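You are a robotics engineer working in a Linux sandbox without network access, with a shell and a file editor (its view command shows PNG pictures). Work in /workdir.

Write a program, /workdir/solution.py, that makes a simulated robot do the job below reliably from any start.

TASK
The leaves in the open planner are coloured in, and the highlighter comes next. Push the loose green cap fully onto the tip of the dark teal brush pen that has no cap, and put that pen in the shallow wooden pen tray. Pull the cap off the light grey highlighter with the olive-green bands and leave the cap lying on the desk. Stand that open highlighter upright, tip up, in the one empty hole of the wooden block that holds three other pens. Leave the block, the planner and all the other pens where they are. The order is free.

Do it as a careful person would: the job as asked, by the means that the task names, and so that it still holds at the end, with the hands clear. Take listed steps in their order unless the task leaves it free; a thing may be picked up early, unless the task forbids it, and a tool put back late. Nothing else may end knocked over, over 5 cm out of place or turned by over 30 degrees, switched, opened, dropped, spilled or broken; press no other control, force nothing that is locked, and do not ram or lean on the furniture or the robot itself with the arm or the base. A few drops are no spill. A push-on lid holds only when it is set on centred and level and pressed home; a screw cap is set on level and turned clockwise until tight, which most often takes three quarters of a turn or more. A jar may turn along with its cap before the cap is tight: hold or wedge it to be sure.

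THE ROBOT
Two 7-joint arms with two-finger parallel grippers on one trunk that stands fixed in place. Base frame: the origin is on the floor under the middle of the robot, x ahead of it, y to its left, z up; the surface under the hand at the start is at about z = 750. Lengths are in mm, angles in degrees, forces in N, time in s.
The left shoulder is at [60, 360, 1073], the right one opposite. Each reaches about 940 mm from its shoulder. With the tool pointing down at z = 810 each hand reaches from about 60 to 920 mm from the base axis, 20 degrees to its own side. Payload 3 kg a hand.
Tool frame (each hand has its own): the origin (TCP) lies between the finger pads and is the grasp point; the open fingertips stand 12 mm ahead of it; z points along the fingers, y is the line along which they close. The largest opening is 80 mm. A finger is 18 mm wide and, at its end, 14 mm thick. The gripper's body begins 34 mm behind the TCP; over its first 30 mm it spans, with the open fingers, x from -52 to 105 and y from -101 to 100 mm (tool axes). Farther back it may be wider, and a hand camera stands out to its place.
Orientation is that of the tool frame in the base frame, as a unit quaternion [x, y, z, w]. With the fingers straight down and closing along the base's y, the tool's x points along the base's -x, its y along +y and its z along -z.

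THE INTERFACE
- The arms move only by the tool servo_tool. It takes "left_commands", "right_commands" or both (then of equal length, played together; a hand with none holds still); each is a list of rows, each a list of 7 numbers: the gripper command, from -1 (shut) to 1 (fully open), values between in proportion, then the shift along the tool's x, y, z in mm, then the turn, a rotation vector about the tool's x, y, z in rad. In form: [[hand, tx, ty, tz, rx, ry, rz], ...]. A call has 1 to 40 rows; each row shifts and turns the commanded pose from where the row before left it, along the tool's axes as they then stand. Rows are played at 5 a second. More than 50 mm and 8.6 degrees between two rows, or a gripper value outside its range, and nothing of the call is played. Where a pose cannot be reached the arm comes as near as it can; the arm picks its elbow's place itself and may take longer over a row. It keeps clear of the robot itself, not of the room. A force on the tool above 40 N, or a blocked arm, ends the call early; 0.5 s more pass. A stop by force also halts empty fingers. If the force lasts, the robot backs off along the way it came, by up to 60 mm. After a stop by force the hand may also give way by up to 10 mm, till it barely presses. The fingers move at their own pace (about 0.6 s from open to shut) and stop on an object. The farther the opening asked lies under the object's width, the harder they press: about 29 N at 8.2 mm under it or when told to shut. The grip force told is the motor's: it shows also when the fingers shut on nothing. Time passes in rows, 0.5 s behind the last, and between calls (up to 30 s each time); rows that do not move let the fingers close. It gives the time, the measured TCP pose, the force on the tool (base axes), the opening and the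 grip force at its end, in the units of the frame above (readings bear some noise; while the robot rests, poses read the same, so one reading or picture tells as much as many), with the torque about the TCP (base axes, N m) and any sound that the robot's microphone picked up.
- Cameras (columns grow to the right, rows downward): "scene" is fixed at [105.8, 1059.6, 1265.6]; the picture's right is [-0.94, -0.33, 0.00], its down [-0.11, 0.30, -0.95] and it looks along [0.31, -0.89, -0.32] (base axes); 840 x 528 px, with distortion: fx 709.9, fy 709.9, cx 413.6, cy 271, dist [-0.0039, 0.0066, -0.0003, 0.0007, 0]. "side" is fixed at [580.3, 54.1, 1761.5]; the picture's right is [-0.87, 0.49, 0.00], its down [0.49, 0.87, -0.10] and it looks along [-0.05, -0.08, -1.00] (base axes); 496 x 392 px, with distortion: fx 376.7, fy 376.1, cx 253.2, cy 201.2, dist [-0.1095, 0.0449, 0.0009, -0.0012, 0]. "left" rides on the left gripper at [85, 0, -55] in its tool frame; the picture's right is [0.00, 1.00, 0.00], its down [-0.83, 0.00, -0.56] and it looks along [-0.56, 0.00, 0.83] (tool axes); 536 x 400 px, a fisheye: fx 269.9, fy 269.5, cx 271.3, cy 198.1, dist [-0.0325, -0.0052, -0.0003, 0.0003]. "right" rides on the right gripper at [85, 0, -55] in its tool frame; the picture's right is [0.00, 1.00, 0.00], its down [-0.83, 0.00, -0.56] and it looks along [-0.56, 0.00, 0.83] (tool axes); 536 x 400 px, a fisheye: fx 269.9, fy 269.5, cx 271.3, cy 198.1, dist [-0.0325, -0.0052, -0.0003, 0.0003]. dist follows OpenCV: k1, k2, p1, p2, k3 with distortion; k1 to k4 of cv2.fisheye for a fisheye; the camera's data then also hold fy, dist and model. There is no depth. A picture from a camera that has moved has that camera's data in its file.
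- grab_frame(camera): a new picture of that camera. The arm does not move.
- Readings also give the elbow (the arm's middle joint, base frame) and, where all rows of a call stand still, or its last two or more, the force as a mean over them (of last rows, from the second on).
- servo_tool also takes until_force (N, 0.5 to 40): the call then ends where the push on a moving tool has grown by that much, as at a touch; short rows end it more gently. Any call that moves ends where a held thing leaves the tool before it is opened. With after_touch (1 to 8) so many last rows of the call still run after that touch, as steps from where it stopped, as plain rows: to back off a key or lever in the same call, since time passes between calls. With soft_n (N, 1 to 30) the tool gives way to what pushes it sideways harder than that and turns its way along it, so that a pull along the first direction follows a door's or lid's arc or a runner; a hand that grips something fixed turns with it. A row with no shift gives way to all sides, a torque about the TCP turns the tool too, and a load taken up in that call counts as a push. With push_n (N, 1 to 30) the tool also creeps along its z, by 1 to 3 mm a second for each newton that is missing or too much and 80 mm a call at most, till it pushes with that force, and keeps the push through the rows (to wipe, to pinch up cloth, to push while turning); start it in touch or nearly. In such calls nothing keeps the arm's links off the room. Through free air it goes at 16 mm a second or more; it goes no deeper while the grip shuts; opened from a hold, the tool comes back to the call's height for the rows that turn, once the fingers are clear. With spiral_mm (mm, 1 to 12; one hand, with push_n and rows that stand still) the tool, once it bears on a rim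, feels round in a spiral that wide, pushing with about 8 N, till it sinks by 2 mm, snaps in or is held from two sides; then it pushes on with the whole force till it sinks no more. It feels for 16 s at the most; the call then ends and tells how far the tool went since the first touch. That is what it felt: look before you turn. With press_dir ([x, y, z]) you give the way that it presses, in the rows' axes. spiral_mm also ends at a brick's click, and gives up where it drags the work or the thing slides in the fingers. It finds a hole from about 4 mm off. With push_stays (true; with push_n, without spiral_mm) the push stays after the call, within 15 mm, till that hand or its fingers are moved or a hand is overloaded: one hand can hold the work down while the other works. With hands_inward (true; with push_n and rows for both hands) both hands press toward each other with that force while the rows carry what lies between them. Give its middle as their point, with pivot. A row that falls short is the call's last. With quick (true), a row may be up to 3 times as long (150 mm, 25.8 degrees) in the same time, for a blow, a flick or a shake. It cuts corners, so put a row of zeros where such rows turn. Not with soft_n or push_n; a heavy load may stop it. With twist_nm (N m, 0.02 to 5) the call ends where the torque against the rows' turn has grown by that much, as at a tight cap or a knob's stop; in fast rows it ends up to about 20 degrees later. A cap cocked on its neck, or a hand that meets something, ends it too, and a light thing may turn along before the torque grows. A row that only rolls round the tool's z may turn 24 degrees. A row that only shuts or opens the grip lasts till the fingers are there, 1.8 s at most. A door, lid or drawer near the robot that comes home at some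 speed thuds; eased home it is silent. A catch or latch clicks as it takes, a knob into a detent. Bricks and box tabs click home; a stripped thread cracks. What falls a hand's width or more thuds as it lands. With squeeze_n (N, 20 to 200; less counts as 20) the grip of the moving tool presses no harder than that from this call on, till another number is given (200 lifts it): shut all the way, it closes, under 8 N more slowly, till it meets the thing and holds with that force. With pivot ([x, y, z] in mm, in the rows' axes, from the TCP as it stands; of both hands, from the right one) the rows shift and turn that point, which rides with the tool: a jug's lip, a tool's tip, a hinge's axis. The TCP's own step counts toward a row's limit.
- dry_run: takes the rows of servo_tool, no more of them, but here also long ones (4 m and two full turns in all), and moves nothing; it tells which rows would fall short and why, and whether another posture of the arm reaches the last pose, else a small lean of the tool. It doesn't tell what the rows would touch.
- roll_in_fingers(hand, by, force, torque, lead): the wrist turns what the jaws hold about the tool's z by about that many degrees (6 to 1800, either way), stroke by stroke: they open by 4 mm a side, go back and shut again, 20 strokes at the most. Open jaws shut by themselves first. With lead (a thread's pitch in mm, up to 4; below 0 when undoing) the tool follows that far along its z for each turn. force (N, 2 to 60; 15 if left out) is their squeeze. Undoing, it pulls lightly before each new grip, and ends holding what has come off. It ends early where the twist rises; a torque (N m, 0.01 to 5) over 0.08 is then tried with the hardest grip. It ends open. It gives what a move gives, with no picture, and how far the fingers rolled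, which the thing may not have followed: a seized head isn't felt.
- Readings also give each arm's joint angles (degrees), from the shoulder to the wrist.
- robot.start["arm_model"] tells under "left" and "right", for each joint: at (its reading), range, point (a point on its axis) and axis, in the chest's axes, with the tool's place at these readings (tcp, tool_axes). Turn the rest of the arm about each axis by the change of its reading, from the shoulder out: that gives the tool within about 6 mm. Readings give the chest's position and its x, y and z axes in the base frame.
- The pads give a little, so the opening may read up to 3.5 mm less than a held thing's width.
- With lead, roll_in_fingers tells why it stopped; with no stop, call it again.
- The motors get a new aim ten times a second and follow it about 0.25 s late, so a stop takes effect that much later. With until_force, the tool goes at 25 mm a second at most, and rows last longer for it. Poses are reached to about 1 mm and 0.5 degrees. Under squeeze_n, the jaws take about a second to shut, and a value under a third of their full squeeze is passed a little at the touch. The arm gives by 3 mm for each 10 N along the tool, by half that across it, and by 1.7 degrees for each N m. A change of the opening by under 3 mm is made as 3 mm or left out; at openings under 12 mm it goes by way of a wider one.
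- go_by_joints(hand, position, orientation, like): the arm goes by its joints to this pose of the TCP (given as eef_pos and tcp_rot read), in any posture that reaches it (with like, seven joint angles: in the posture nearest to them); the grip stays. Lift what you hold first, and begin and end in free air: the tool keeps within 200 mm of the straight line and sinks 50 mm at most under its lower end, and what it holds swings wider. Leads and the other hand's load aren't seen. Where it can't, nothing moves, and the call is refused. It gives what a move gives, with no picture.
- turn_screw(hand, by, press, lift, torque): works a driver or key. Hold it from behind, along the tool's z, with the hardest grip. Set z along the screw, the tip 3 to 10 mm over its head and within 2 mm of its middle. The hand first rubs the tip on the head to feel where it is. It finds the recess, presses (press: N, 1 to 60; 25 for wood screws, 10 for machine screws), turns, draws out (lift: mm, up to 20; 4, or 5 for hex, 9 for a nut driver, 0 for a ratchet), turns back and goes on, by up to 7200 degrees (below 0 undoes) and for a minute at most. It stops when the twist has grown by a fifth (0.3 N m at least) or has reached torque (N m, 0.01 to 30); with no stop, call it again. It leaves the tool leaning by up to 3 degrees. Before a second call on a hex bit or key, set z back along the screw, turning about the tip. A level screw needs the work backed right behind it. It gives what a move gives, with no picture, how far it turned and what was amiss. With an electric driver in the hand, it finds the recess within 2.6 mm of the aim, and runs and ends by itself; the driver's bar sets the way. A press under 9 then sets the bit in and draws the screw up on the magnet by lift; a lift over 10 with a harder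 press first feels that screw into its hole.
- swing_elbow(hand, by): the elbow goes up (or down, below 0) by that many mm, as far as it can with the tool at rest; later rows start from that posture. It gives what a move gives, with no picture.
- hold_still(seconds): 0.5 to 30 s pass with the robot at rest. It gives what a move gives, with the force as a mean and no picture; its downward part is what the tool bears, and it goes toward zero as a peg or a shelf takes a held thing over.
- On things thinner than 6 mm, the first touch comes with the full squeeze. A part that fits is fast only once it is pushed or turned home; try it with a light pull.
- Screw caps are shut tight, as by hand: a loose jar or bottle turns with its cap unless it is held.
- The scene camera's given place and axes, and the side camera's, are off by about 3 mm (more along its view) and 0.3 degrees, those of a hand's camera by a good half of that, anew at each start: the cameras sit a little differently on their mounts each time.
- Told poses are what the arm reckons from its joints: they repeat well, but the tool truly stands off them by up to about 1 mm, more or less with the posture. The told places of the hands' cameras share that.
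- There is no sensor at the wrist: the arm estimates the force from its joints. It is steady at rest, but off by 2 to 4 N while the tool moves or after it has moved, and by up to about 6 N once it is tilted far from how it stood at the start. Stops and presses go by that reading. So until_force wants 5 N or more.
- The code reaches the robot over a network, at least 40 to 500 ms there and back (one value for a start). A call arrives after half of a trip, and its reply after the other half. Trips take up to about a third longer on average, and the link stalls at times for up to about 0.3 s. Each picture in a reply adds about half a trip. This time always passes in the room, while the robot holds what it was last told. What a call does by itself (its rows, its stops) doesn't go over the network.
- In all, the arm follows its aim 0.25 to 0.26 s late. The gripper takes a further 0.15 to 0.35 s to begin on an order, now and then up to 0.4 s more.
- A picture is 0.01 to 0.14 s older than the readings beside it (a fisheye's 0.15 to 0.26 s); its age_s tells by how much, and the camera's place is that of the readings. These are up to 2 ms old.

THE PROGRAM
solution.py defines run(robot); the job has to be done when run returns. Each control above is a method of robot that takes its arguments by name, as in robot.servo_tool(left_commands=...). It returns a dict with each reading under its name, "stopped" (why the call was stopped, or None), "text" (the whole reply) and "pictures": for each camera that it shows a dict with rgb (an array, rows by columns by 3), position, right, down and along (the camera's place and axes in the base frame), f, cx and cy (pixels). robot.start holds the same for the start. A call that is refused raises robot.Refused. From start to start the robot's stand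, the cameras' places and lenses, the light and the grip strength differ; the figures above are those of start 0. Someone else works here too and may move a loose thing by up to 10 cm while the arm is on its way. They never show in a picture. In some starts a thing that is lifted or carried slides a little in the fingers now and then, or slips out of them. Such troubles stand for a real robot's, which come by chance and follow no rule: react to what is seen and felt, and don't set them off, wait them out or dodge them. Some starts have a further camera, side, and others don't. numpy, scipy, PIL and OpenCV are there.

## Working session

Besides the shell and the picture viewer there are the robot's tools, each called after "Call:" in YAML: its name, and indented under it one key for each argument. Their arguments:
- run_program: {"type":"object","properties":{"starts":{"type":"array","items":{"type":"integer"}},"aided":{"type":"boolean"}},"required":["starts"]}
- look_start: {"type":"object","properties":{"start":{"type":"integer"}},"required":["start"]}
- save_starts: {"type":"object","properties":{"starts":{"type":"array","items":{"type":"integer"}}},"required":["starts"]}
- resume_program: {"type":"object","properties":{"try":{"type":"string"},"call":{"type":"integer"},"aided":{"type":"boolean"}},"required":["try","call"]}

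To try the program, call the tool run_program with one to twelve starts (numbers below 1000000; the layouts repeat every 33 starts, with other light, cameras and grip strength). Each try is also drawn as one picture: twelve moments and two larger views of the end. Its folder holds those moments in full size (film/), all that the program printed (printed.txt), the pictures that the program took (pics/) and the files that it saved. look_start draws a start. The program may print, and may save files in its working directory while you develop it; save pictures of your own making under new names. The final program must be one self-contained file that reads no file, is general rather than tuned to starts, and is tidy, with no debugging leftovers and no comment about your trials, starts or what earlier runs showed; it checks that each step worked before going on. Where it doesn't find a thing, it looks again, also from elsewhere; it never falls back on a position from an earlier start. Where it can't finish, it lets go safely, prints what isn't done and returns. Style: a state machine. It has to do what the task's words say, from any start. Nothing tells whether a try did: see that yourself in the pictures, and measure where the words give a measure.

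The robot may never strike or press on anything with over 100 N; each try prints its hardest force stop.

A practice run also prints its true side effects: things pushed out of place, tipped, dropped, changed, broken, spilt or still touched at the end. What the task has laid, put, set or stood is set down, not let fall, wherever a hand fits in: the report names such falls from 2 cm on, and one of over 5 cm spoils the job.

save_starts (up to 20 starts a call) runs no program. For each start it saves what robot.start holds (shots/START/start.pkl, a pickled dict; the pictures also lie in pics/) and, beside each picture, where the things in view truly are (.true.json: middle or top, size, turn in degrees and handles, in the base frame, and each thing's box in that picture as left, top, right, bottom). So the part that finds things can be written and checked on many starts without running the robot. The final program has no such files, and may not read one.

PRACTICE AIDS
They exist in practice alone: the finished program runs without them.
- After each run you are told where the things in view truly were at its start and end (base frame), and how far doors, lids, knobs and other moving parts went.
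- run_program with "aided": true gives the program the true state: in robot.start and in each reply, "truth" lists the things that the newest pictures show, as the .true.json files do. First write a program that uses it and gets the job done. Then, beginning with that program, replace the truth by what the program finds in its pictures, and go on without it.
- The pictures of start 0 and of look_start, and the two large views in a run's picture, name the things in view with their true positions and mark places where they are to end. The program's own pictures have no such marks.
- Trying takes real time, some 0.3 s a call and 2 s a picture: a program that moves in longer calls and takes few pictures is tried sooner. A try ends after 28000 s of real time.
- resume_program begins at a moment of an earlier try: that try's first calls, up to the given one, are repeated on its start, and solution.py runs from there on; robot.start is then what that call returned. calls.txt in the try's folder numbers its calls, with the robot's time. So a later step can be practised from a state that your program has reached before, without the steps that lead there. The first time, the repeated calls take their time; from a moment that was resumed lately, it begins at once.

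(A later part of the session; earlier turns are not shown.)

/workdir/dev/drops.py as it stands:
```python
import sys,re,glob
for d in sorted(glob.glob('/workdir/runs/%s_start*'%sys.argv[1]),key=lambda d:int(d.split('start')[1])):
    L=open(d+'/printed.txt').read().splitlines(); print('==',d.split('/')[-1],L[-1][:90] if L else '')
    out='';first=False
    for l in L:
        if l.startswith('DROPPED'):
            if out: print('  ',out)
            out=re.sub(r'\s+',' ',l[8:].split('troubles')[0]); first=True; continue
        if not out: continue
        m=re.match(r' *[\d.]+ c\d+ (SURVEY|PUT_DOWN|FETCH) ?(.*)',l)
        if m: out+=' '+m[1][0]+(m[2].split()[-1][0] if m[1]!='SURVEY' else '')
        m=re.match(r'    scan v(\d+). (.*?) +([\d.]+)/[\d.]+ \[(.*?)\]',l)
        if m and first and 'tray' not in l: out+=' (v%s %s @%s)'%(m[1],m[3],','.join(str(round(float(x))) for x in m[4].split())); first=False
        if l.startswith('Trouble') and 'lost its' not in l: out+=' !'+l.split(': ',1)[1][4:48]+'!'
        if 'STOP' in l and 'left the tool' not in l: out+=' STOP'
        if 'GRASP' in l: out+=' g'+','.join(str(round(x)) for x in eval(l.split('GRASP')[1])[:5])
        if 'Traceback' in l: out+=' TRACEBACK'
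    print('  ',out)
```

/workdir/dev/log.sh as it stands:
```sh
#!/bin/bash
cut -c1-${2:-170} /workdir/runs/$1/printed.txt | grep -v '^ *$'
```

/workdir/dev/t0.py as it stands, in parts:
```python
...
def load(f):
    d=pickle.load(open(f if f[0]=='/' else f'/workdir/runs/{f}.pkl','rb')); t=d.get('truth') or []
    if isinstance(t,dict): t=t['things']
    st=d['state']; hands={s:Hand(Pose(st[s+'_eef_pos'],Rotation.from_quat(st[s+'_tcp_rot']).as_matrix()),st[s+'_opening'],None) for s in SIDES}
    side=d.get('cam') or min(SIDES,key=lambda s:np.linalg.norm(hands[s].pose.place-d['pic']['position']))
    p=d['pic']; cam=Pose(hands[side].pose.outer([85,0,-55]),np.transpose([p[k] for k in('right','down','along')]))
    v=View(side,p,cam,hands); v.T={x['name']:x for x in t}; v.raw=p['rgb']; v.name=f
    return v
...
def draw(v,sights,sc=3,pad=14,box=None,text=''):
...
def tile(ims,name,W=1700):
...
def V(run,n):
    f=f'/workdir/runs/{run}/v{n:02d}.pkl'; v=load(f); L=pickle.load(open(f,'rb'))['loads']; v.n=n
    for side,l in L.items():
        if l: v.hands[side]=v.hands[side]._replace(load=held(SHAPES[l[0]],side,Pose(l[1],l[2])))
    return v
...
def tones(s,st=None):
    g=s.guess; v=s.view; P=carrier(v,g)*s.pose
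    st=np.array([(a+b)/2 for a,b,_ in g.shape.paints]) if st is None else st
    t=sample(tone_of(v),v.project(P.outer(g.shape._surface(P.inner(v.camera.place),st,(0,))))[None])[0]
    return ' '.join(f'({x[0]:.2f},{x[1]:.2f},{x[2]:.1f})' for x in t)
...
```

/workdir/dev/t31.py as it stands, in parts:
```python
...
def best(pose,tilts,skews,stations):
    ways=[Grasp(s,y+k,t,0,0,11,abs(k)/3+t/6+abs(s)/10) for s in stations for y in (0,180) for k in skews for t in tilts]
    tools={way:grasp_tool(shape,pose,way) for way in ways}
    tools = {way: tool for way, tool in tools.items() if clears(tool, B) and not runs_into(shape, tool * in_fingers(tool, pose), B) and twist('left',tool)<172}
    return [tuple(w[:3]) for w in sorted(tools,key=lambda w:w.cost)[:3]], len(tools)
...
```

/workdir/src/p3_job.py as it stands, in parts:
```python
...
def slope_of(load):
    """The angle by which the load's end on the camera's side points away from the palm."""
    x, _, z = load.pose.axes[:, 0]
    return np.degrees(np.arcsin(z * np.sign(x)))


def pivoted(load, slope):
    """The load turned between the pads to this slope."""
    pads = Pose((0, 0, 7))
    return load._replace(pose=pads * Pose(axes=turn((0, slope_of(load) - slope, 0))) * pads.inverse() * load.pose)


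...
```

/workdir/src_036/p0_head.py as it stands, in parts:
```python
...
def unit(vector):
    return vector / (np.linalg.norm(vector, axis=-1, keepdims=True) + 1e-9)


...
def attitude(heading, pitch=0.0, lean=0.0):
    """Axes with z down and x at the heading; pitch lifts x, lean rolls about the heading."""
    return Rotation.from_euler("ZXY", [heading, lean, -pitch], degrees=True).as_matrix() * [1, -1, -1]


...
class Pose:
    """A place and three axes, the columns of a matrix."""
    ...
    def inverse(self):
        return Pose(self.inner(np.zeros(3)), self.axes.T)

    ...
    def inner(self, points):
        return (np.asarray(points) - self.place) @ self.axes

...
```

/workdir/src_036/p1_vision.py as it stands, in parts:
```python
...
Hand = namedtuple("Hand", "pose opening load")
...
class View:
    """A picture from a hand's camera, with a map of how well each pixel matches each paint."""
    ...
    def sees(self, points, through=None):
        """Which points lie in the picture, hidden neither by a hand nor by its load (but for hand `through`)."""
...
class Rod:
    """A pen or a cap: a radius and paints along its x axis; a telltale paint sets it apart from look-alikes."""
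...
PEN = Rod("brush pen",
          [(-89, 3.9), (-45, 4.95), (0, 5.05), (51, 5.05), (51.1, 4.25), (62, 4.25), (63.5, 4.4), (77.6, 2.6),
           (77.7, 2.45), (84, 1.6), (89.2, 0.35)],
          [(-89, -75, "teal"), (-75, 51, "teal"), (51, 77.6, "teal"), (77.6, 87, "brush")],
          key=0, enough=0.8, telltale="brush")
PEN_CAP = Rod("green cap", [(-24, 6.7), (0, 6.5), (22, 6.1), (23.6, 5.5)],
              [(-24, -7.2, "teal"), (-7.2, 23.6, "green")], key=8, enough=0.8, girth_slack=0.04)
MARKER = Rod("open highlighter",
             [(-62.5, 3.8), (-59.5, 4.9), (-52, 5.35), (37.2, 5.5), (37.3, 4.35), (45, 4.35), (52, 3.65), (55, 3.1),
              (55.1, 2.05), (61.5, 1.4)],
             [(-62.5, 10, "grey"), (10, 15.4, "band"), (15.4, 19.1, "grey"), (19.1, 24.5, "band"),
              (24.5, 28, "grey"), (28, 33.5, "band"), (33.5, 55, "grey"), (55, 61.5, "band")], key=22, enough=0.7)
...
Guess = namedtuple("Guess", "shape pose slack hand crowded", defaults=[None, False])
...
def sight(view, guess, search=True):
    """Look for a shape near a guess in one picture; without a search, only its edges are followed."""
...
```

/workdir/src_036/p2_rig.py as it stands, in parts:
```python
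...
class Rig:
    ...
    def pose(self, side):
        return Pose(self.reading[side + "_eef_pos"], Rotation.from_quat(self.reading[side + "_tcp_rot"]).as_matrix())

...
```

View /workdir/view/a.png

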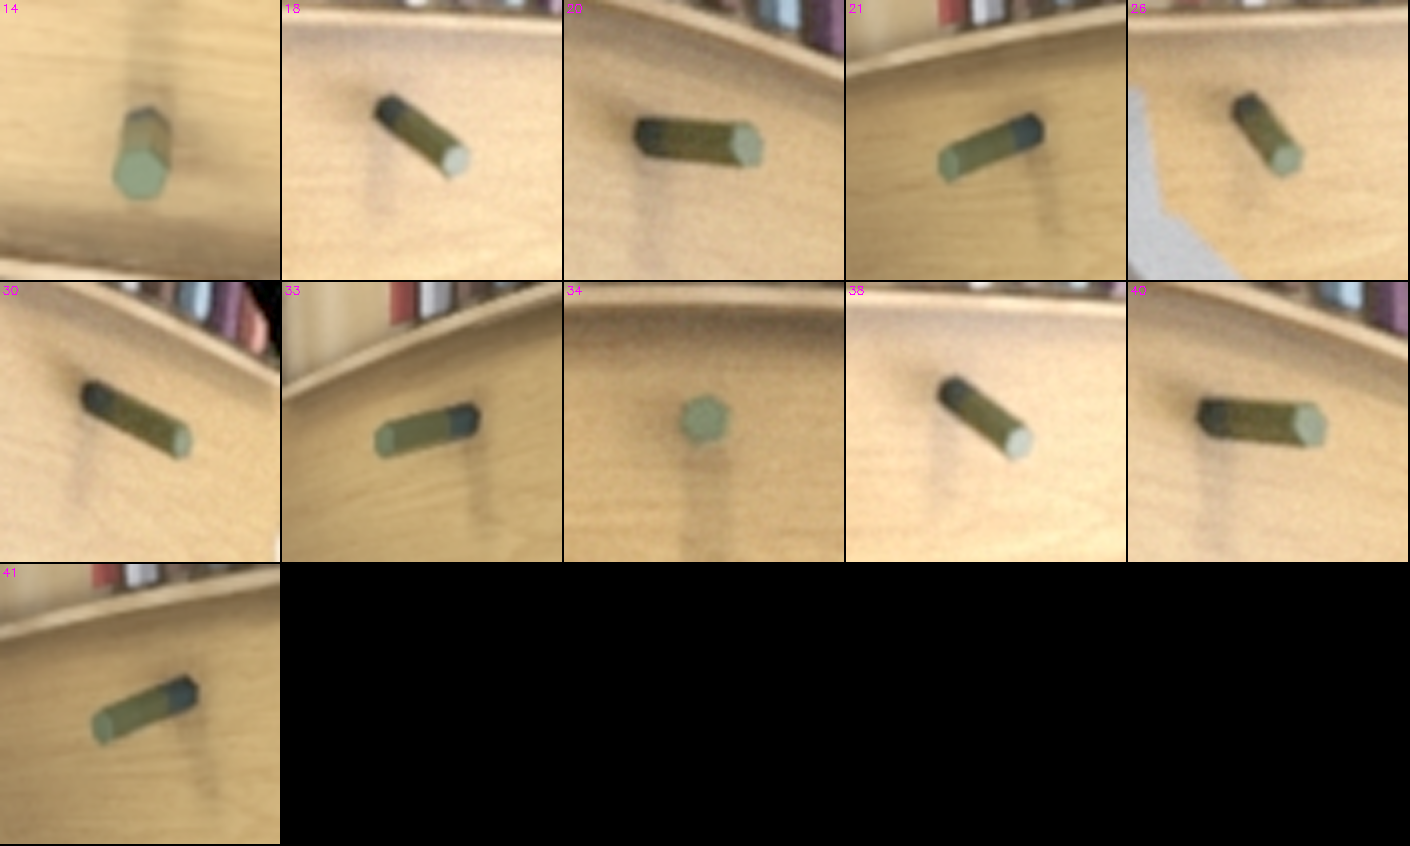

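```bash
cd /workdir && cat > /tmp/b.py <<'EOF'
import pickle,glob,numpy as np,collections
out=collections.defaultdict(list)
for f in sorted(glob.glob('/workdir/runs/0[1-3][0-9]_start*/v*.pkl')):
    try: d=pickle.load(open(f,'rb'))
    except Exception: continue
    if 'loads' not in d: continue
    held={l[0] for l in d['loads'].values() if l}
    for t in d.get('truth') or []:
        n,c=t['name'],t.get('centre')
        if c is None: continue
        tcp=min(np.linalg.norm(np.array(d['state'][s+'_eef_pos'])[:2]-c[:2]) for s in('left','right') if d['loads'][s]) if held else 999
        if tcp<25: continue
        if n=='sage pen cap' and (772.5<c[2]<775.5 or 777.5<c[2]<780.5) or n=='olive highlighter cap' and (766.5<c[2]<769.5 or 772<c[2]<774) or n=='sage brush pen' and 837<c[2]<841 or n=='olive highlighter' and 811<c[2]<814:
            out[(f.split('/')[-2],n,tuple(np.round(np.array(c)/4)*4))].append((int(f.split('/v')[-1][:-4]),c))
for k,v in out.items(): print(k[0],k[1],v[0][1],len(v),sorted(x[0] for x in v)[:14])
pickle.dump(dict(out),open('/tmp/upright.pkl','wb'))
EOF
python3 /tmp/b.py; du -sh runs; df -h /workdir | tail -1
```

```text
020_start9 sage brush pen [505.0, -222.0, 838.0] 1 [24]
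021_start40 sage brush pen [455.0, -269.0, 840.0] 1 [20]
021_start43 sage brush pen [453.0, -273.0, 839.0] 1 [20]
021_start44 sage brush pen [453.0, -220.0, 839.0] 1 [24]
021_start47 sage brush pen [455.0, -221.0, 840.0] 1 [20]
027_start54 sage brush pen [453.0, -268.0, 840.0] 1 [52]
027_start61 sage brush pen [451.0, -219.0, 840.0] 1 [20]
027_start63 sage brush pen [455.0, -219.0, 840.0] 1 [20]
028_start48 sage brush pen [453.0, -271.0, 838.0] 1 [20]
029_start1 sage pen cap [405.0, -329.0, 775.0] 1 [169]
029_start1 sage pen cap [545.0, -211.0, 773.0] 10 [23, 26, 27, 32, 33, 34, 35, 40, 41, 42]
029_start11 sage brush pen [454.0, -222.0, 839.0] 1 [45]
029_start9 sage brush pen [645.0, -273.0, 839.0] 9 [23, 24, 25, 26, 27, 28, 29, 30, 31]
029_start9 sage brush pen [504.0, -222.0, 839.0] 1 [49]
034_start10 olive highlighter [489.0, 211.0, 812.0] 307 [16, 17, 18, 19, 20, 21, 22, 23, 24, 25, 26, 27, 28, 29]
036_start19 sage brush pen [646.0, -267.0, 839.0] 12 [13, 14, 15, 16, 17, 18, 19, 20, 21, 22, 23, 24]
036_start20 sage brush pen [455.0, -225.0, 839.0] 1 [24]
038_start72 sage pen cap [637.0, -142.0, 774.0] 69 [14, 21, 22, 25, 26, 27, 28, 31, 32, 33, 34, 41, 42, 45]
7.3G	runs
/dev/vda        252G  9.0G   73G  11% /
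```

```bash
cd /workdir && cat > /tmp/a.py <<'EOF'
exec(open('/workdir/dev/t0.py').read())
def go(run,ns,shape,c,pitch=90):
    c=np.array(c,float)
    for n in ns:
        v=V(run,n)
        if not v.sees(c[None])[0] or np.linalg.norm(c-v.camera.place)>450: continue
        plain=Rod(shape.name,shape.profile,[(shape.rear,shape.front,'thing')],0,0.7)
        s=sight(v,Guess(plain,Pose(c,attitude(0,pitch)),(1,2,2,0,1,1)))
        s2=s._replace(guess=s.guess._replace(shape=shape))
        ray=unit(c-v.camera.place)
        print(run,n,'%.2f/%.1f o%.2f steep %.2f'%(s.score,s.share,s.outline,-ray[2]),tones(s2))
        ims.append(draw(v,[s],sc=3,text=str(n)))
ims=[]
go('038_start72',range(14,34),PEN_CAP,(637,-142,774))
go('029_start9',range(23,32),PEN,(645,-273,839))
go('036_start19',range(13,25),PEN,(646,-267,839))
go('034_start10',range(16,36),MARKER,(489,211,812))
tile(ims,'a',1600)
EOF
python3 /tmp/a.py
```

```text
038_start72 14 0.75/1.0 o0.65 steep 0.98 (0.07,0.42,-0.4) (-0.12,0.31,-0.2)
038_start72 18 0.26/1.0 o0.96 steep 0.79 (-0.05,0.14,-1.2) (0.06,0.57,-0.8)
038_start72 20 0.76/1.0 o0.96 steep 0.83 (-0.02,0.24,-1.2) (0.07,0.62,-0.8)
038_start72 21 0.95/1.0 o0.95 steep 0.69 (-0.15,0.10,-1.2) (0.01,0.53,-0.9)
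038_start72 26 0.73/1.0 o0.95 steep 0.89 (0.07,0.24,-1.0) (0.04,0.54,-0.7)
038_start72 30 0.78/1.0 o0.98 steep 0.66 (-0.04,0.16,-1.2) (0.09,0.64,-0.9)
038_start72 33 0.95/1.0 o0.96 steep 0.67 (-0.15,0.14,-1.2) (0.02,0.56,-0.9)
029_start9 23 0.44/1.0 o0.80 steep 0.96 (0.20,0.49,-0.7) (0.06,0.30,-0.7) (0.03,0.49,-0.7) (0.04,0.58,-0.8)
029_start9 25 0.99/0.3 o0.97 steep 0.58 (0.10,0.16,-1.0) (-0.32,0.04,-0.9) (-0.02,-0.02,0.5) (0.00,0.00,0.0)
029_start9 27 0.85/1.0 o0.90 steep 0.86 (0.03,0.25,-1.1) (-0.22,0.05,-0.8) (-0.05,0.48,-0.7) (-0.10,0.33,-0.5)
029_start9 29 0.32/1.0 o0.59 steep 0.98 (0.18,0.39,-0.3) (0.12,0.33,-0.4) (0.11,0.54,-0.6) (-0.11,0.24,-0.4)
029_start9 31 0.69/1.0 o0.85 steep 0.78 (-0.05,0.17,-1.3) (-0.30,0.06,-1.0) (-0.02,0.35,-0.8) (0.00,0.42,-0.8)
036_start19 13 0.61/1.0 o0.96 steep 0.97 (0.18,0.46,-0.6) (0.09,0.30,-0.6) (-0.07,0.17,-0.9) (0.00,0.23,-1.3)
036_start19 15 0.90/0.4 o0.94 steep 0.58 (-0.01,0.26,-1.1) (-0.22,0.12,-0.8) (-0.00,0.01,0.3) (0.00,0.00,0.0)
036_start19 17 0.91/0.9 o0.97 steep 0.86 (0.10,0.33,-0.9) (-0.13,0.12,-0.7) (-0.23,0.05,-0.9) (0.12,0.26,-1.0)
036_start19 19 0.48/1.0 o0.96 steep 0.98 (0.19,0.42,-0.5) (0.12,0.36,-0.5) (0.01,0.19,-0.8) (0.04,0.25,-1.3)
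036_start19 21 0.95/1.0 o0.93 steep 0.79 (-0.05,0.20,-1.2) (-0.26,0.10,-1.0) (-0.25,0.06,-1.0) (0.10,0.36,-1.2)
036_start19 22 0.93/0.5 o0.96 steep 0.64 (-0.01,0.33,-1.3) (-0.18,0.18,-1.1) (0.00,0.00,0.0) (0.00,0.00,0.0)
034_start10 16 0.35/1.0 o0.78 steep 0.97 (0.15,0.30,-0.6) (0.10,0.34,-0.2) (0.10,0.39,-0.2) (0.09,0.39,-0.2) (0.09,0.37,-0.1) (0.08,0.36,-0.2) (-0.02,0.04,-0.0) (-0.05,0.07,-0.0)
034_start10 17 0.46/1.0 o0.89 steep 0.63 (0.03,0.08,-0.3) (0.09,0.39,-0.4) (0.10,0.44,-0.4) (0.09,0.43,-0.5) (0.10,0.45,-0.5) (0.10,0.43,-0.5) (0.04,0.11,-0.4) (0.02,0.13,-0.2)
034_start10 18 0.36/0.9 o0.86 steep 0.88 (0.03,0.08,-0.2) (0.09,0.39,-0.3) (0.08,0.32,-0.3) (0.09,0.42,-0.3) (0.07,0.32,-0.3) (0.08,0.40,-0.3) (-0.01,0.04,-0.2) (0.01,0.29,-0.1)
034_start10 19 0.59/0.9 o0.90 steep 0.57 (0.04,0.12,-0.6) (0.08,0.35,-0.2) (0.07,0.33,-0.2) (0.07,0.38,-0.3) (0.06,0.31,-0.2) (0.07,0.38,-0.2) (-0.02,0.02,-0.1) (0.00,0.00,0.0)
034_start10 20 0.61/1.0 o0.77 steep 0.89 (0.09,0.15,-1.0) (0.06,0.22,-0.4) (0.10,0.44,-0.5) (0.09,0.37,-0.4) (0.10,0.47,-0.5) (0.08,0.36,-0.4) (0.02,0.07,-0.4) (-0.02,0.05,-0.4)
034_start10 24 0.08/0.5 o0.52 steep 0.85 (0.15,0.30,0.1) (0.07,0.32,-0.2) (0.00,0.00,0.0) (0.00,0.00,0.0) (0.00,0.00,0.0) (0.00,0.00,0.0) (0.00,0.00,0.0) (0.00,0.00,0.0)
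034_start10 26 0.36/1.0 o0.87 steep 0.63 (0.02,0.06,-0.2) (0.11,0.57,-0.4) (0.07,0.28,-0.2) (0.12,0.57,-0.4) (0.08,0.30,-0.3) (0.12,0.61,-0.5) (0.05,0.12,-0.3) (0.07,0.34,-0.3)
034_start10 27 0.25/1.0 o0.83 steep 0.79 (0.06,0.12,-0.5) (0.10,0.45,-0.5) (0.09,0.36,-0.4) (0.11,0.47,-0.5) (0.09,0.35,-0.3) (0.11,0.50,-0.4) (-0.03,0.00,-0.2) (-0.00,0.23,-0.0)
034_start10 29 0.32/1.0 o0.75 steep 0.99 (0.15,0.27,-0.5) (0.12,0.27,-0.3) (0.12,0.29,-0.3) (0.12,0.31,-0.3) (0.11,0.30,-0.2) (0.10,0.28,-0.2) (-0.01,0.04,-0.1) (-0.03,0.09,-0.2)
034_start10 35 0.42/1.0 o0.89 steep 0.63 (0.02,0.07,-0.3) (0.09,0.42,-0.4) (0.09,0.40,-0.4) (0.10,0.45,-0.4) (0.10,0.42,-0.4) (0.11,0.43,-0.4) (0.04,0.10,-0.4) (0.02,0.18,-0.3)
```

View /workdir/view/a.png

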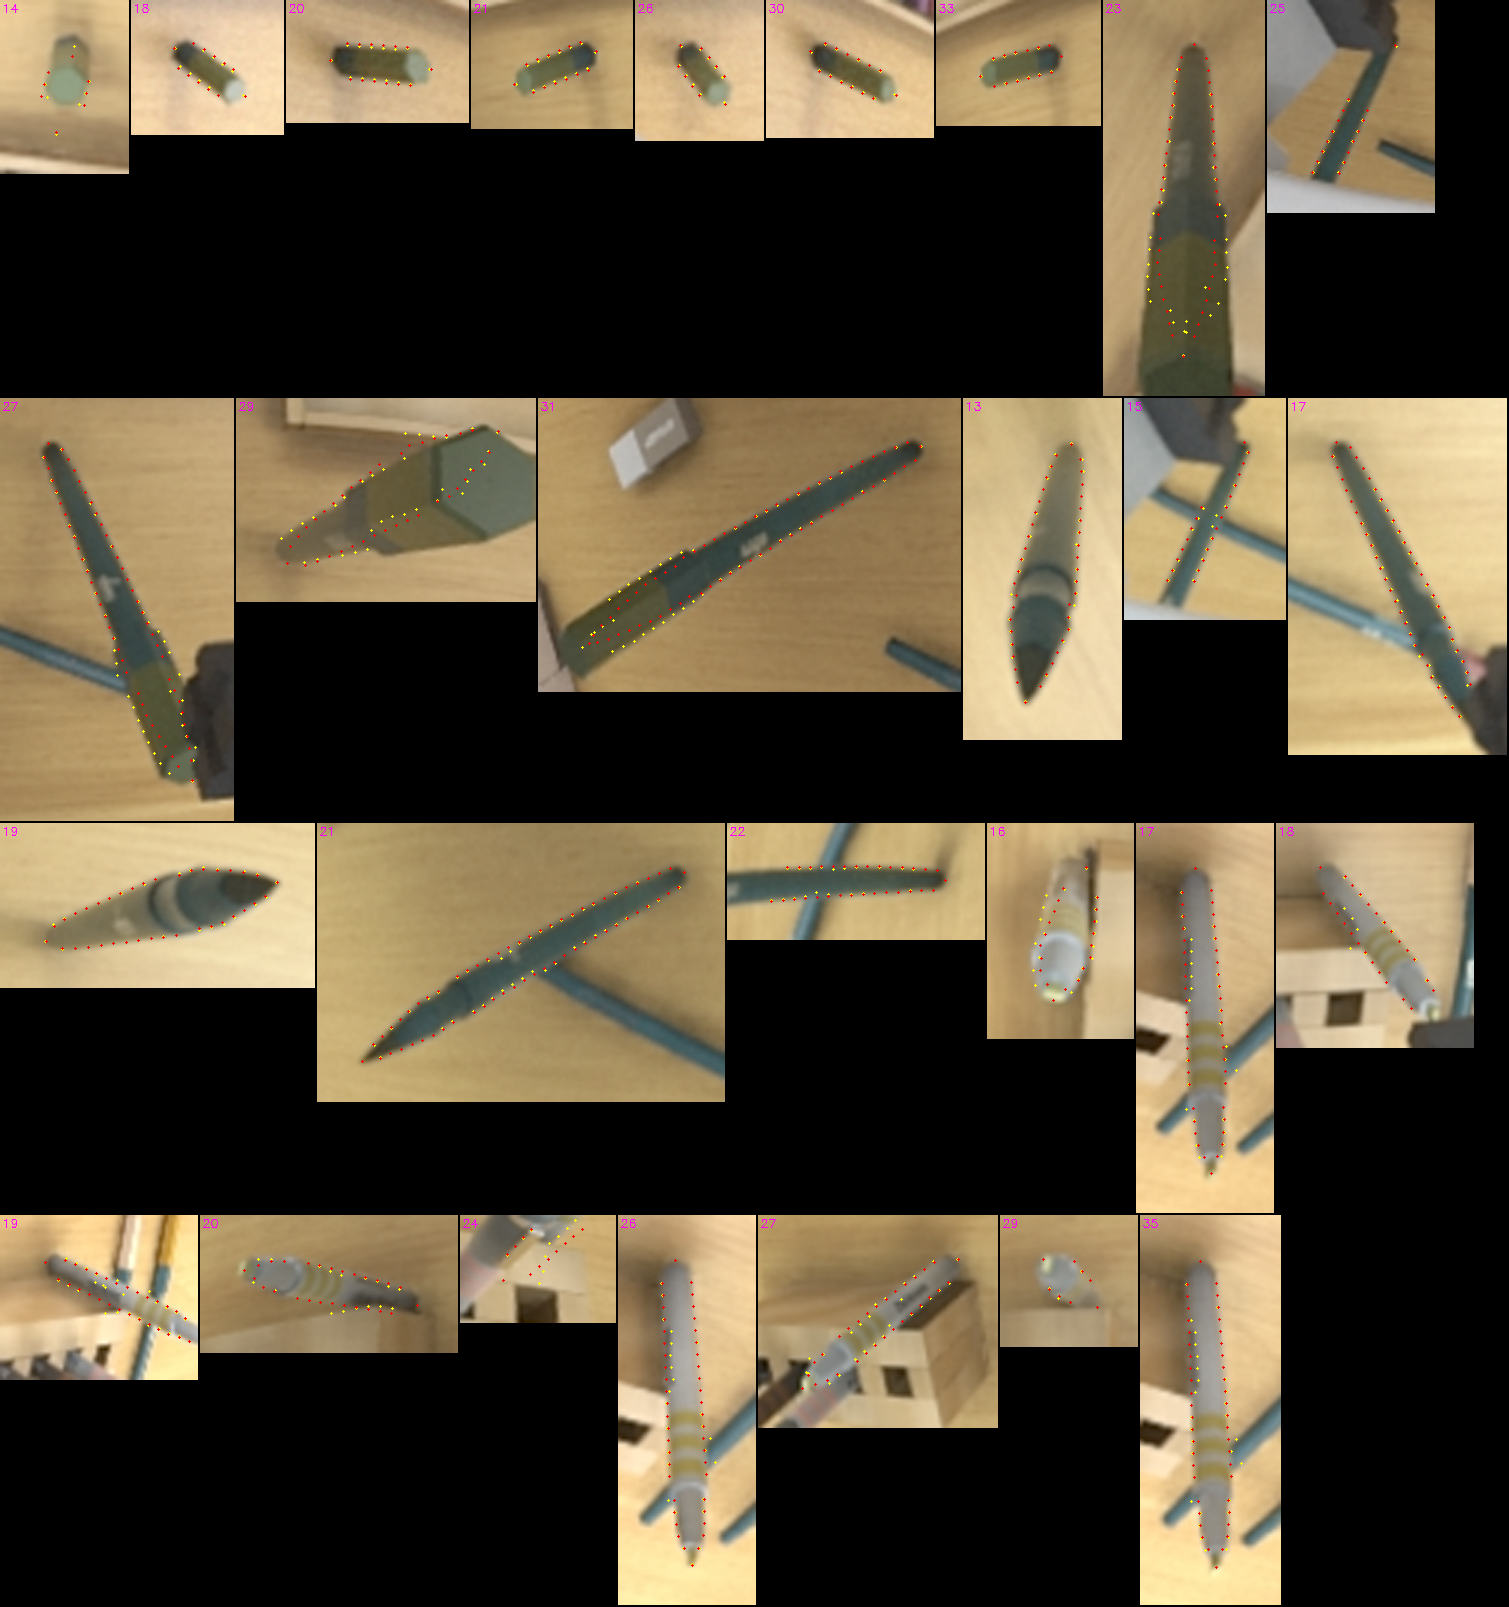

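```bash
cd /workdir && cat >> dev/t0.py <<'EOF'
from PIL import Image
_M=Pose((85,0,-55),np.transpose([[0,1,0],[-0.83,0,-0.56],[-0.56,0,0.83]])); _M.axes=Rotation.from_matrix(_M.axes).as_matrix()
def campose(run,n):
    f=glob.glob('/workdir/runs/%s/pics/%03d_*.json'%(run,n))[0]; p=json.load(open(f)); p['rgb']=np.array(Image.open(f[:-4]+'png').convert('RGB'))
    cam=Pose(p['position'],Rotation.from_matrix(np.transpose([p[k] for k in('right','down','along')])).as_matrix()); return f.split('_')[-1][:-5],p,cam
def P(run,n,other_n,openings,loads={}):
    side,p,cam=campose(run,n); o,_,ocam=campose(run,other_n)
    hands={side:Hand(cam*_M.inverse(),openings[side],loads.get(side)),o:Hand(ocam*_M.inverse(),openings[o],loads.get(o))}
    v=View(side,p,cam,hands); v.raw=p['rgb']; v.n=n; return v
EOF
cat > /tmp/a.py <<'EOF'
exec(open('/workdir/dev/t0.py').read())
ims=[]
L=held(MARKER,'left',Pose((-18,0,10))); op=dict(left=10,right=80)
for n,o in ((264,262),(262,264),(267,268),(268,267),(311,309),(309,311)):
    v=P('037_start69',n,o,op,dict(left=L))
    for slope in (None,-30,-15,0,15):
        g=L if slope is None else pivoted(L._replace(slack=L.slack*np.array([4,1,1,1,2,1])),slope)
        s=sight(v,g); print(n,v.side,slope,'%.2f/%.2f o%.2f'%(s.score,s.share,s.outline),s.pose.place,'slope %.1f'%slope_of(g._replace(pose=s.pose)), 'station %.0f'%s.pose.inner(np.zeros(3))[0])
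        if n in(264,262): ims.append(draw(v,[s],sc=3,text='%d %s'%(n,slope)))
tile(ims,'a',1600)
EOF
python3 /tmp/a.py
```

```text
264 left None 0.69/0.16 o0.74 [-20.89   1.3    7.29] slope -8.4 station 22
264 left -30 0.00/0.00 o0.00 [-12.14   0.35  16.97] slope -31.2 station 19
264 left -15 0.74/0.07 o0.74 [-18.27   0.26  15.87] slope -19.2 station 22
264 left 0 0.69/0.16 o0.75 [-20.98   1.17   7.32] slope -8.3 station 22
264 left 15 0.66/0.23 o0.58 [-20.81   1.02   2.84] slope -4.4 station 21
262 right None 0.17/0.71 o0.49 [-23.2    0.31   8.88] slope -11.1 station 24
262 right -30 0.48/0.83 o0.87 [-21.14   2.25  16.98] slope -19.4 station 26
262 right -15 0.46/0.80 o0.87 [-21.2    0.73  16.26] slope -19.4 station 25
262 right 0 0.10/0.86 o0.35 [-40.95  -1.08  12.8 ] slope -7.0 station 42
262 right 15 0.12/0.69 o0.37 [-23.9   -0.65   5.02] slope -5.8 station 24
267 left None 0.51/0.38 o0.53 [-23.36  -0.38  10.06] slope -2.8 station 24
267 left -30 0.00/0.00 o0.00 [-14.97   0.64  19.79] slope -31.2 station 23
267 left -15 0.47/0.28 o0.56 [-32.65  -1.    17.35] slope -5.9 station 34
267 left 0 0.55/0.66 o0.64 [-30.81  -0.43   9.33] slope 6.3 station 30
267 left 15 0.48/0.76 o0.56 [-31.13  -0.19   8.38] slope 14.6 station 28
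268 right None 0.11/0.70 o0.23 [-19.53   0.96   6.42] slope -7.8 station 20
268 right -30 0.21/0.87 o0.54 [-27.66   1.98  26.91] slope -31.7 station 38
268 right -15 0.27/0.83 o0.56 [-28.74  -3.78  20.29] slope -23.8 station 34
268 right 0 0.15/0.72 o0.25 [-32.48   0.67   7.3 ] slope -6.0 station 33
268 right 15 0.09/0.70 o0.21 [-32.19  -0.92   0.53] slope 1.1 station 32
311 left None 0.67/0.36 o0.74 [-20.49   0.57  11.35] slope -3.1 station 21
311 left -30 0.00/0.00 o0.00 [-14.94  -0.03  18.13] slope -29.1 station 22
311 left -15 0.54/0.03 o0.54 [-25.7   -0.23  15.55] slope -19.7 station 29
311 left 0 0.67/0.35 o0.74 [-20.3    0.55  11.23] slope -3.3 station 21
311 left 15 0.73/0.34 o0.73 [-14.2    0.82   7.86] slope -3.8 station 15
309 right None 0.46/0.80 o0.89 [-20.38   0.7    9.42] slope -3.7 station 21
309 right -30 0.27/0.90 o0.44 [-19.73   1.24  17.44] slope -13.5 station 23
309 right -15 0.47/0.81 o0.89 [-20.42   2.02  10.11] slope -3.7 station 21
309 right 0 0.46/0.80 o0.89 [-20.41   0.7    9.42] slope -3.7 station 21
309 right 15 0.44/0.76 o0.89 [-20.4   -0.81   8.67] slope -3.7 station 21
```

```bash
cd /workdir && cat > /tmp/b.py <<'EOF'
import glob,re,numpy as np
A=[]
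for f in sorted(glob.glob('/workdir/runs/0[23][0-9]_start*/printed.txt')):
    if int(f.split('/')[-2][:3])<27: continue
    L=open(f).read().split(' STAND\n')
    if len(L)<2: continue
    part=L[-1]; best={}
    for m in re.finditer(r'see  v(\d+)([lr]) open highlighter\* ([-\d.]+)/([\d.]+) .* el(-?\d+) o([\d.]+)',part):
        k=(int(m[1]),m[2]); best[k]=max(best.get(k,(-1,)),(float(m[3]),float(m[4]),float(m[6])))
    r=[v for k,v in sorted(best.items()) if k[1]=='r']; l=[v for k,v in sorted(best.items()) if k[1]=='l']
    if len(r)==2 and len(l)==3: A.append([r[0][0],r[0][2],r[1][0],r[1][2],l[0][0],l[0][1],l[1][0]])
A=np.array(A); print(len(A)); print(np.percentile(A,[0,3,10,50,90],axis=0).round(2))
EOF
python3 /tmp/b.py; dev/log.sh 038_start69 140 | sed -n '/ STAND/,$p'
```

```text
27
[[0.73 0.9  0.74 0.9  0.67 0.4  0.75]
 [0.75 0.9  0.76 0.9  0.71 0.4  0.77]
 [0.77 0.9  0.76 0.9  0.73 0.4  0.78]
 [0.79 1.   0.8  0.9  0.79 0.5  0.82]
 [0.82 1.   0.82 1.   0.85 0.5  0.85]]
232.2 c107 STAND
    scan v33r wooden block      0.96/1.0 [567.5 217.  748.8] az90 el-0 o1.0
    scan v33r wooden block      0.84/1.0 [568.  217.5 748.5] az-90 el0 o0.8
    see  v33r wooden block      0.96/1.0 [568.5 217.4 748. ] az90 el-0 o1.0
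    see  v34l open highlighter* 0.77/0.5 [-18.2   1.6   5.9] az0 el0 o0.8 err[-1.5  1.5 -0. ]
    see  v34l open highlighter* 0.65/0.1 [-28.    2.4  11.5] az0 el-16 o0.7 err[-2.5 -4.1 -9.8]
    see  v34l open highlighter* 0.77/0.5 [-18.1   1.6   5.8] az0 el0 o0.8 err[-1.5  1.6  0.1]
    see  v34l open highlighter* 0.67/0.5 [-15.1   1.6   4.1] az0 el-0 o0.7 err[-1.4  3.3  3.1]
    fuse open highlighter [-20.6   1.    7. ] az-0 el1  err[-0.9  0.4 -2.4]
    see  v36r wooden block      0.95/1.0 [569.2 217.2 747.4] az90 el-0 o1.0
    see  v35l open highlighter* 0.81/0.4 [-14.4   1.7   8.2] az0 el-4 o0.9 err[-1.  -1.3  2.9]
    see  v36r open highlighter* 0.78/0.7 [-20.5  -1.    5.7] az0 el0 o1.0 err[ 1.7  1.1 -3.2]
    see  v36r open highlighter* 0.77/0.7 [-20.3  -0.7   5.8] az0 el0 o1.0 err[ 1.4  1.  -3. ]
    see  v36r open highlighter* 0.78/0.7 [-20.4  -1.    5.7] az0 el0 o1.0 err[ 1.7  1.1 -3.1]
    see  v36r open highlighter* 0.78/0.7 [-20.5  -1.1   5.6] az0 el0 o1.0 err[ 1.8  1.2 -3.2]
    fuse wooden block [569.7 217.5 748. ] az90 el-0 
    fuse open highlighter [-18.2   1.1   6.9] az0 el0  err[-0.4 -0.1 -0.9]
    see  v38r wooden block      0.94/0.9 [569.4 217.2 747.3] az90 el-0 o1.0
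    see  v37l open highlighter* 0.73/0.5 [-21.    1.8   7.9] az-0 el0 o0.7 err[-1.1 -1.4 -2.8]
    see  v37l open highlighter* 0.00/0.0 [-30.2   0.8  14.8] az0 el-21 o0.0 err[ -0.1  -8.4 -11.8]
    see  v37l open highlighter* 0.87/0.4 [-16.6   1.6   9.7] az0 el-3 o0.8 err[-1.  -3.3  1.7]
    see  v37l open highlighter* 0.78/0.6 [-18.8   2.1   4. ] az-0 el5 o0.8 err[-1.4  2.4 -0.6]
    see  v38r open highlighter* 0.78/0.7 [-20.9  -0.5   6.4] az0 el-0 o0.9 err[ 1.1 -0.  -2.7]
    see  v38r open highlighter* 0.77/0.7 [-20.4   0.1   6.7] az0 el-0 o0.9 err[ 0.5 -0.3 -2.1]
    see  v38r open highlighter* 0.78/0.7 [-20.9  -0.5   6.4] az0 el-0 o0.9 err[ 1.1 -0.  -2.6]
    see  v38r open highlighter* 0.78/0.7 [-21.   -0.6   6.4] az0 el-0 o0.9 err[ 1.3  0.1 -2.7]
    fuse wooden block [569.2 216.8 748. ] az90 el-0 
    fuse open highlighter [-19.    1.    7.7] az0 el0  err[-0.4 -1.3 -0.8]
    see  v37l wooden block      0.96/0.2 [568.6 216.8 748. ] az90 el-0 o1.0
    fuse wooden block [569.  216.7 748. ] az90 el-0 
    fuse open highlighter [-19.1   1.    7.8] az0 el0  err[-0.4 -1.3 -0.8]
    263.1 c122 touch left False at [570.9 263.2 880. ] off [ 0.5 -0.5 -0.5]
    270.5 c123 touch left True at [570.7 263.1 833.5] off [ 0.3 -0.5  5. ]
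    272.4 c124 jaws left 23 23.1 0.0
    see  v39r open highlighter  0.68/1.0 [566.3 254.6 813.3] az24 el84 o0.9 err[-2.7 -1.4 -2.7]
274.4 c126 WITHDRAW
END 283.2 c128 {} ['lay_cap', 'mate', 'press', 'stand', 'stow', 'uncap', 'withdraw']
```

```bash
cd /workdir && cat dev/drop.py dev/toss2.py dev/dr.sh
```

```text
# ======================= development: let loads fall on purpose, to practise the recovery
_DROP = dict(SHAPES=(PEN, CAPPED_PEN), P=1 / 70, MOST=2, UNTIL="stow")
_rng = [None]; _drops = [0]; _job = [None]
_play1 = Rig._play
def _play(self, rows, still, **options):
    for side, own in rows.items():
        load = self.loads[side]
        if load and load.shape in _DROP["SHAPES"] and not options and _drops[0] < _DROP["MOST"] and self.load_pose(side).place[2] > 785:
            hit = np.flatnonzero(_rng[0].random(len(own)) < _DROP["P"])
            if len(hit):
                k = int(hit[0])
                while k > 30:
                    _play1(self, {s: r[:30] for s, r in rows.items()}, 0); rows = {s: r[30:] for s, r in rows.items()}; k -= 30
                cmd = {}
                for s, r in rows.items():
                    cmd.update(self._commands(s, (r + [[0] * 6] * 40)[:k + 5]))
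                for row in cmd[side + "_commands"][k:]: row[0] = (self.opening(side) + 9) / 40 - 1
                self.reading = self._call(self.robot.servo_tool, **cmd)
                _drops[0] += 1
                print("DROPPED", load.shape.name, "from", self.load_pose(side).place, "troubles before", sum(_job[0].troubles.values()))
                _job[0].troubles.clear(); _job[0].misses.clear(); _job[0].bad_grasps.clear()
                return _play1(self, {side: []}, 9)
    return _play1(self, rows, still, **options)
Rig._play = _play
_complete0 = Job.complete
def _complete(self):
    nxt = _complete0(self)
    return None if self.step.state == _DROP["UNTIL"] else nxt
Job.complete = _complete
_init0 = Job.__init__
def _init(self, robot):
    _init0(self, robot); _job[0] = self; self.done |= _DROP.get("SKIP", set())
    _rng[0] = np.random.default_rng(int(abs(robot.start["pictures"]["left"]["f"]) * 1e4) + int(np.asarray(robot.start["pictures"]["left"]["rgb"]).sum()))
Job.__init__ = _init


# ======================= development: let the open highlighter fall by the block again and again, to practise taking it
_SHAPE, _MOST = MARKER, 6
STEPS = (STEPS[3], STEPS[4], Step("practise", "toss", (_SHAPE,), True, (BLOCK,)), STEPS[5], STEPS[-1])
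_rng = [None]; _drops = [0]; PATIENCE = 7
def _toss(self):
    rig, rng, side = self.rig, _rng[0], HOLDS[_SHAPE].side
    if _drops[0] >= _MOST:
        return self.complete()
    block = self.places[BLOCK]
    kind = rng.choice(["up", "flat"])
    if kind == "up":
        tool = rig.tool_for(side, block * in_hole(-rng.uniform(10, 60), (rng.uniform(0, 12), rng.uniform(-25, 25))))
    else:
        for _ in range(999):
            az = rng.choice([0, 180]) + rng.normal(0, 35)
            tool = rig.tool_for(side, block * Pose((rng.uniform(-50, 60), rng.choice([-1, 1]) * rng.uniform(50, 85), 125), attitude(az)))
            if can_turn(side, tool) and clears(tool, block) and np.abs(block.inner([(tool * rig.loads[side].pose).along(s) for s in (-62, 62)])[:, 1]).min() > 22: break
    rig.travel({side: tool})
    _drops[0] += 1
    print("DROPPED", kind, "from", rig.load_pose(side).place.round(), "troubles before", sum(self.troubles.values()))
    self.troubles.clear(); self.misses.clear(); self.bad_grasps.clear()
    rig.jaws(side, 22); rig.shift(side, 70 * UP); rig.jaws(side, SHUT)
Job.toss = _toss
_init0 = Job.__init__
def _init(self, robot):
    _init0(self, robot)
    _rng[0] = np.random.default_rng(int(np.asarray(robot.start["pictures"]["left"]["rgb"]).sum()))
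Job.__init__ = _init
python3 /workdir/dev/drops.py $1 | sed -E 's/![^!]* is not where it was!/NW/g; s/![^!]* is nowhere to be seen!/NS/g; s/!fingers did not get round[^!]*!/BADG/g; s/,0,0,0,0//g'
```

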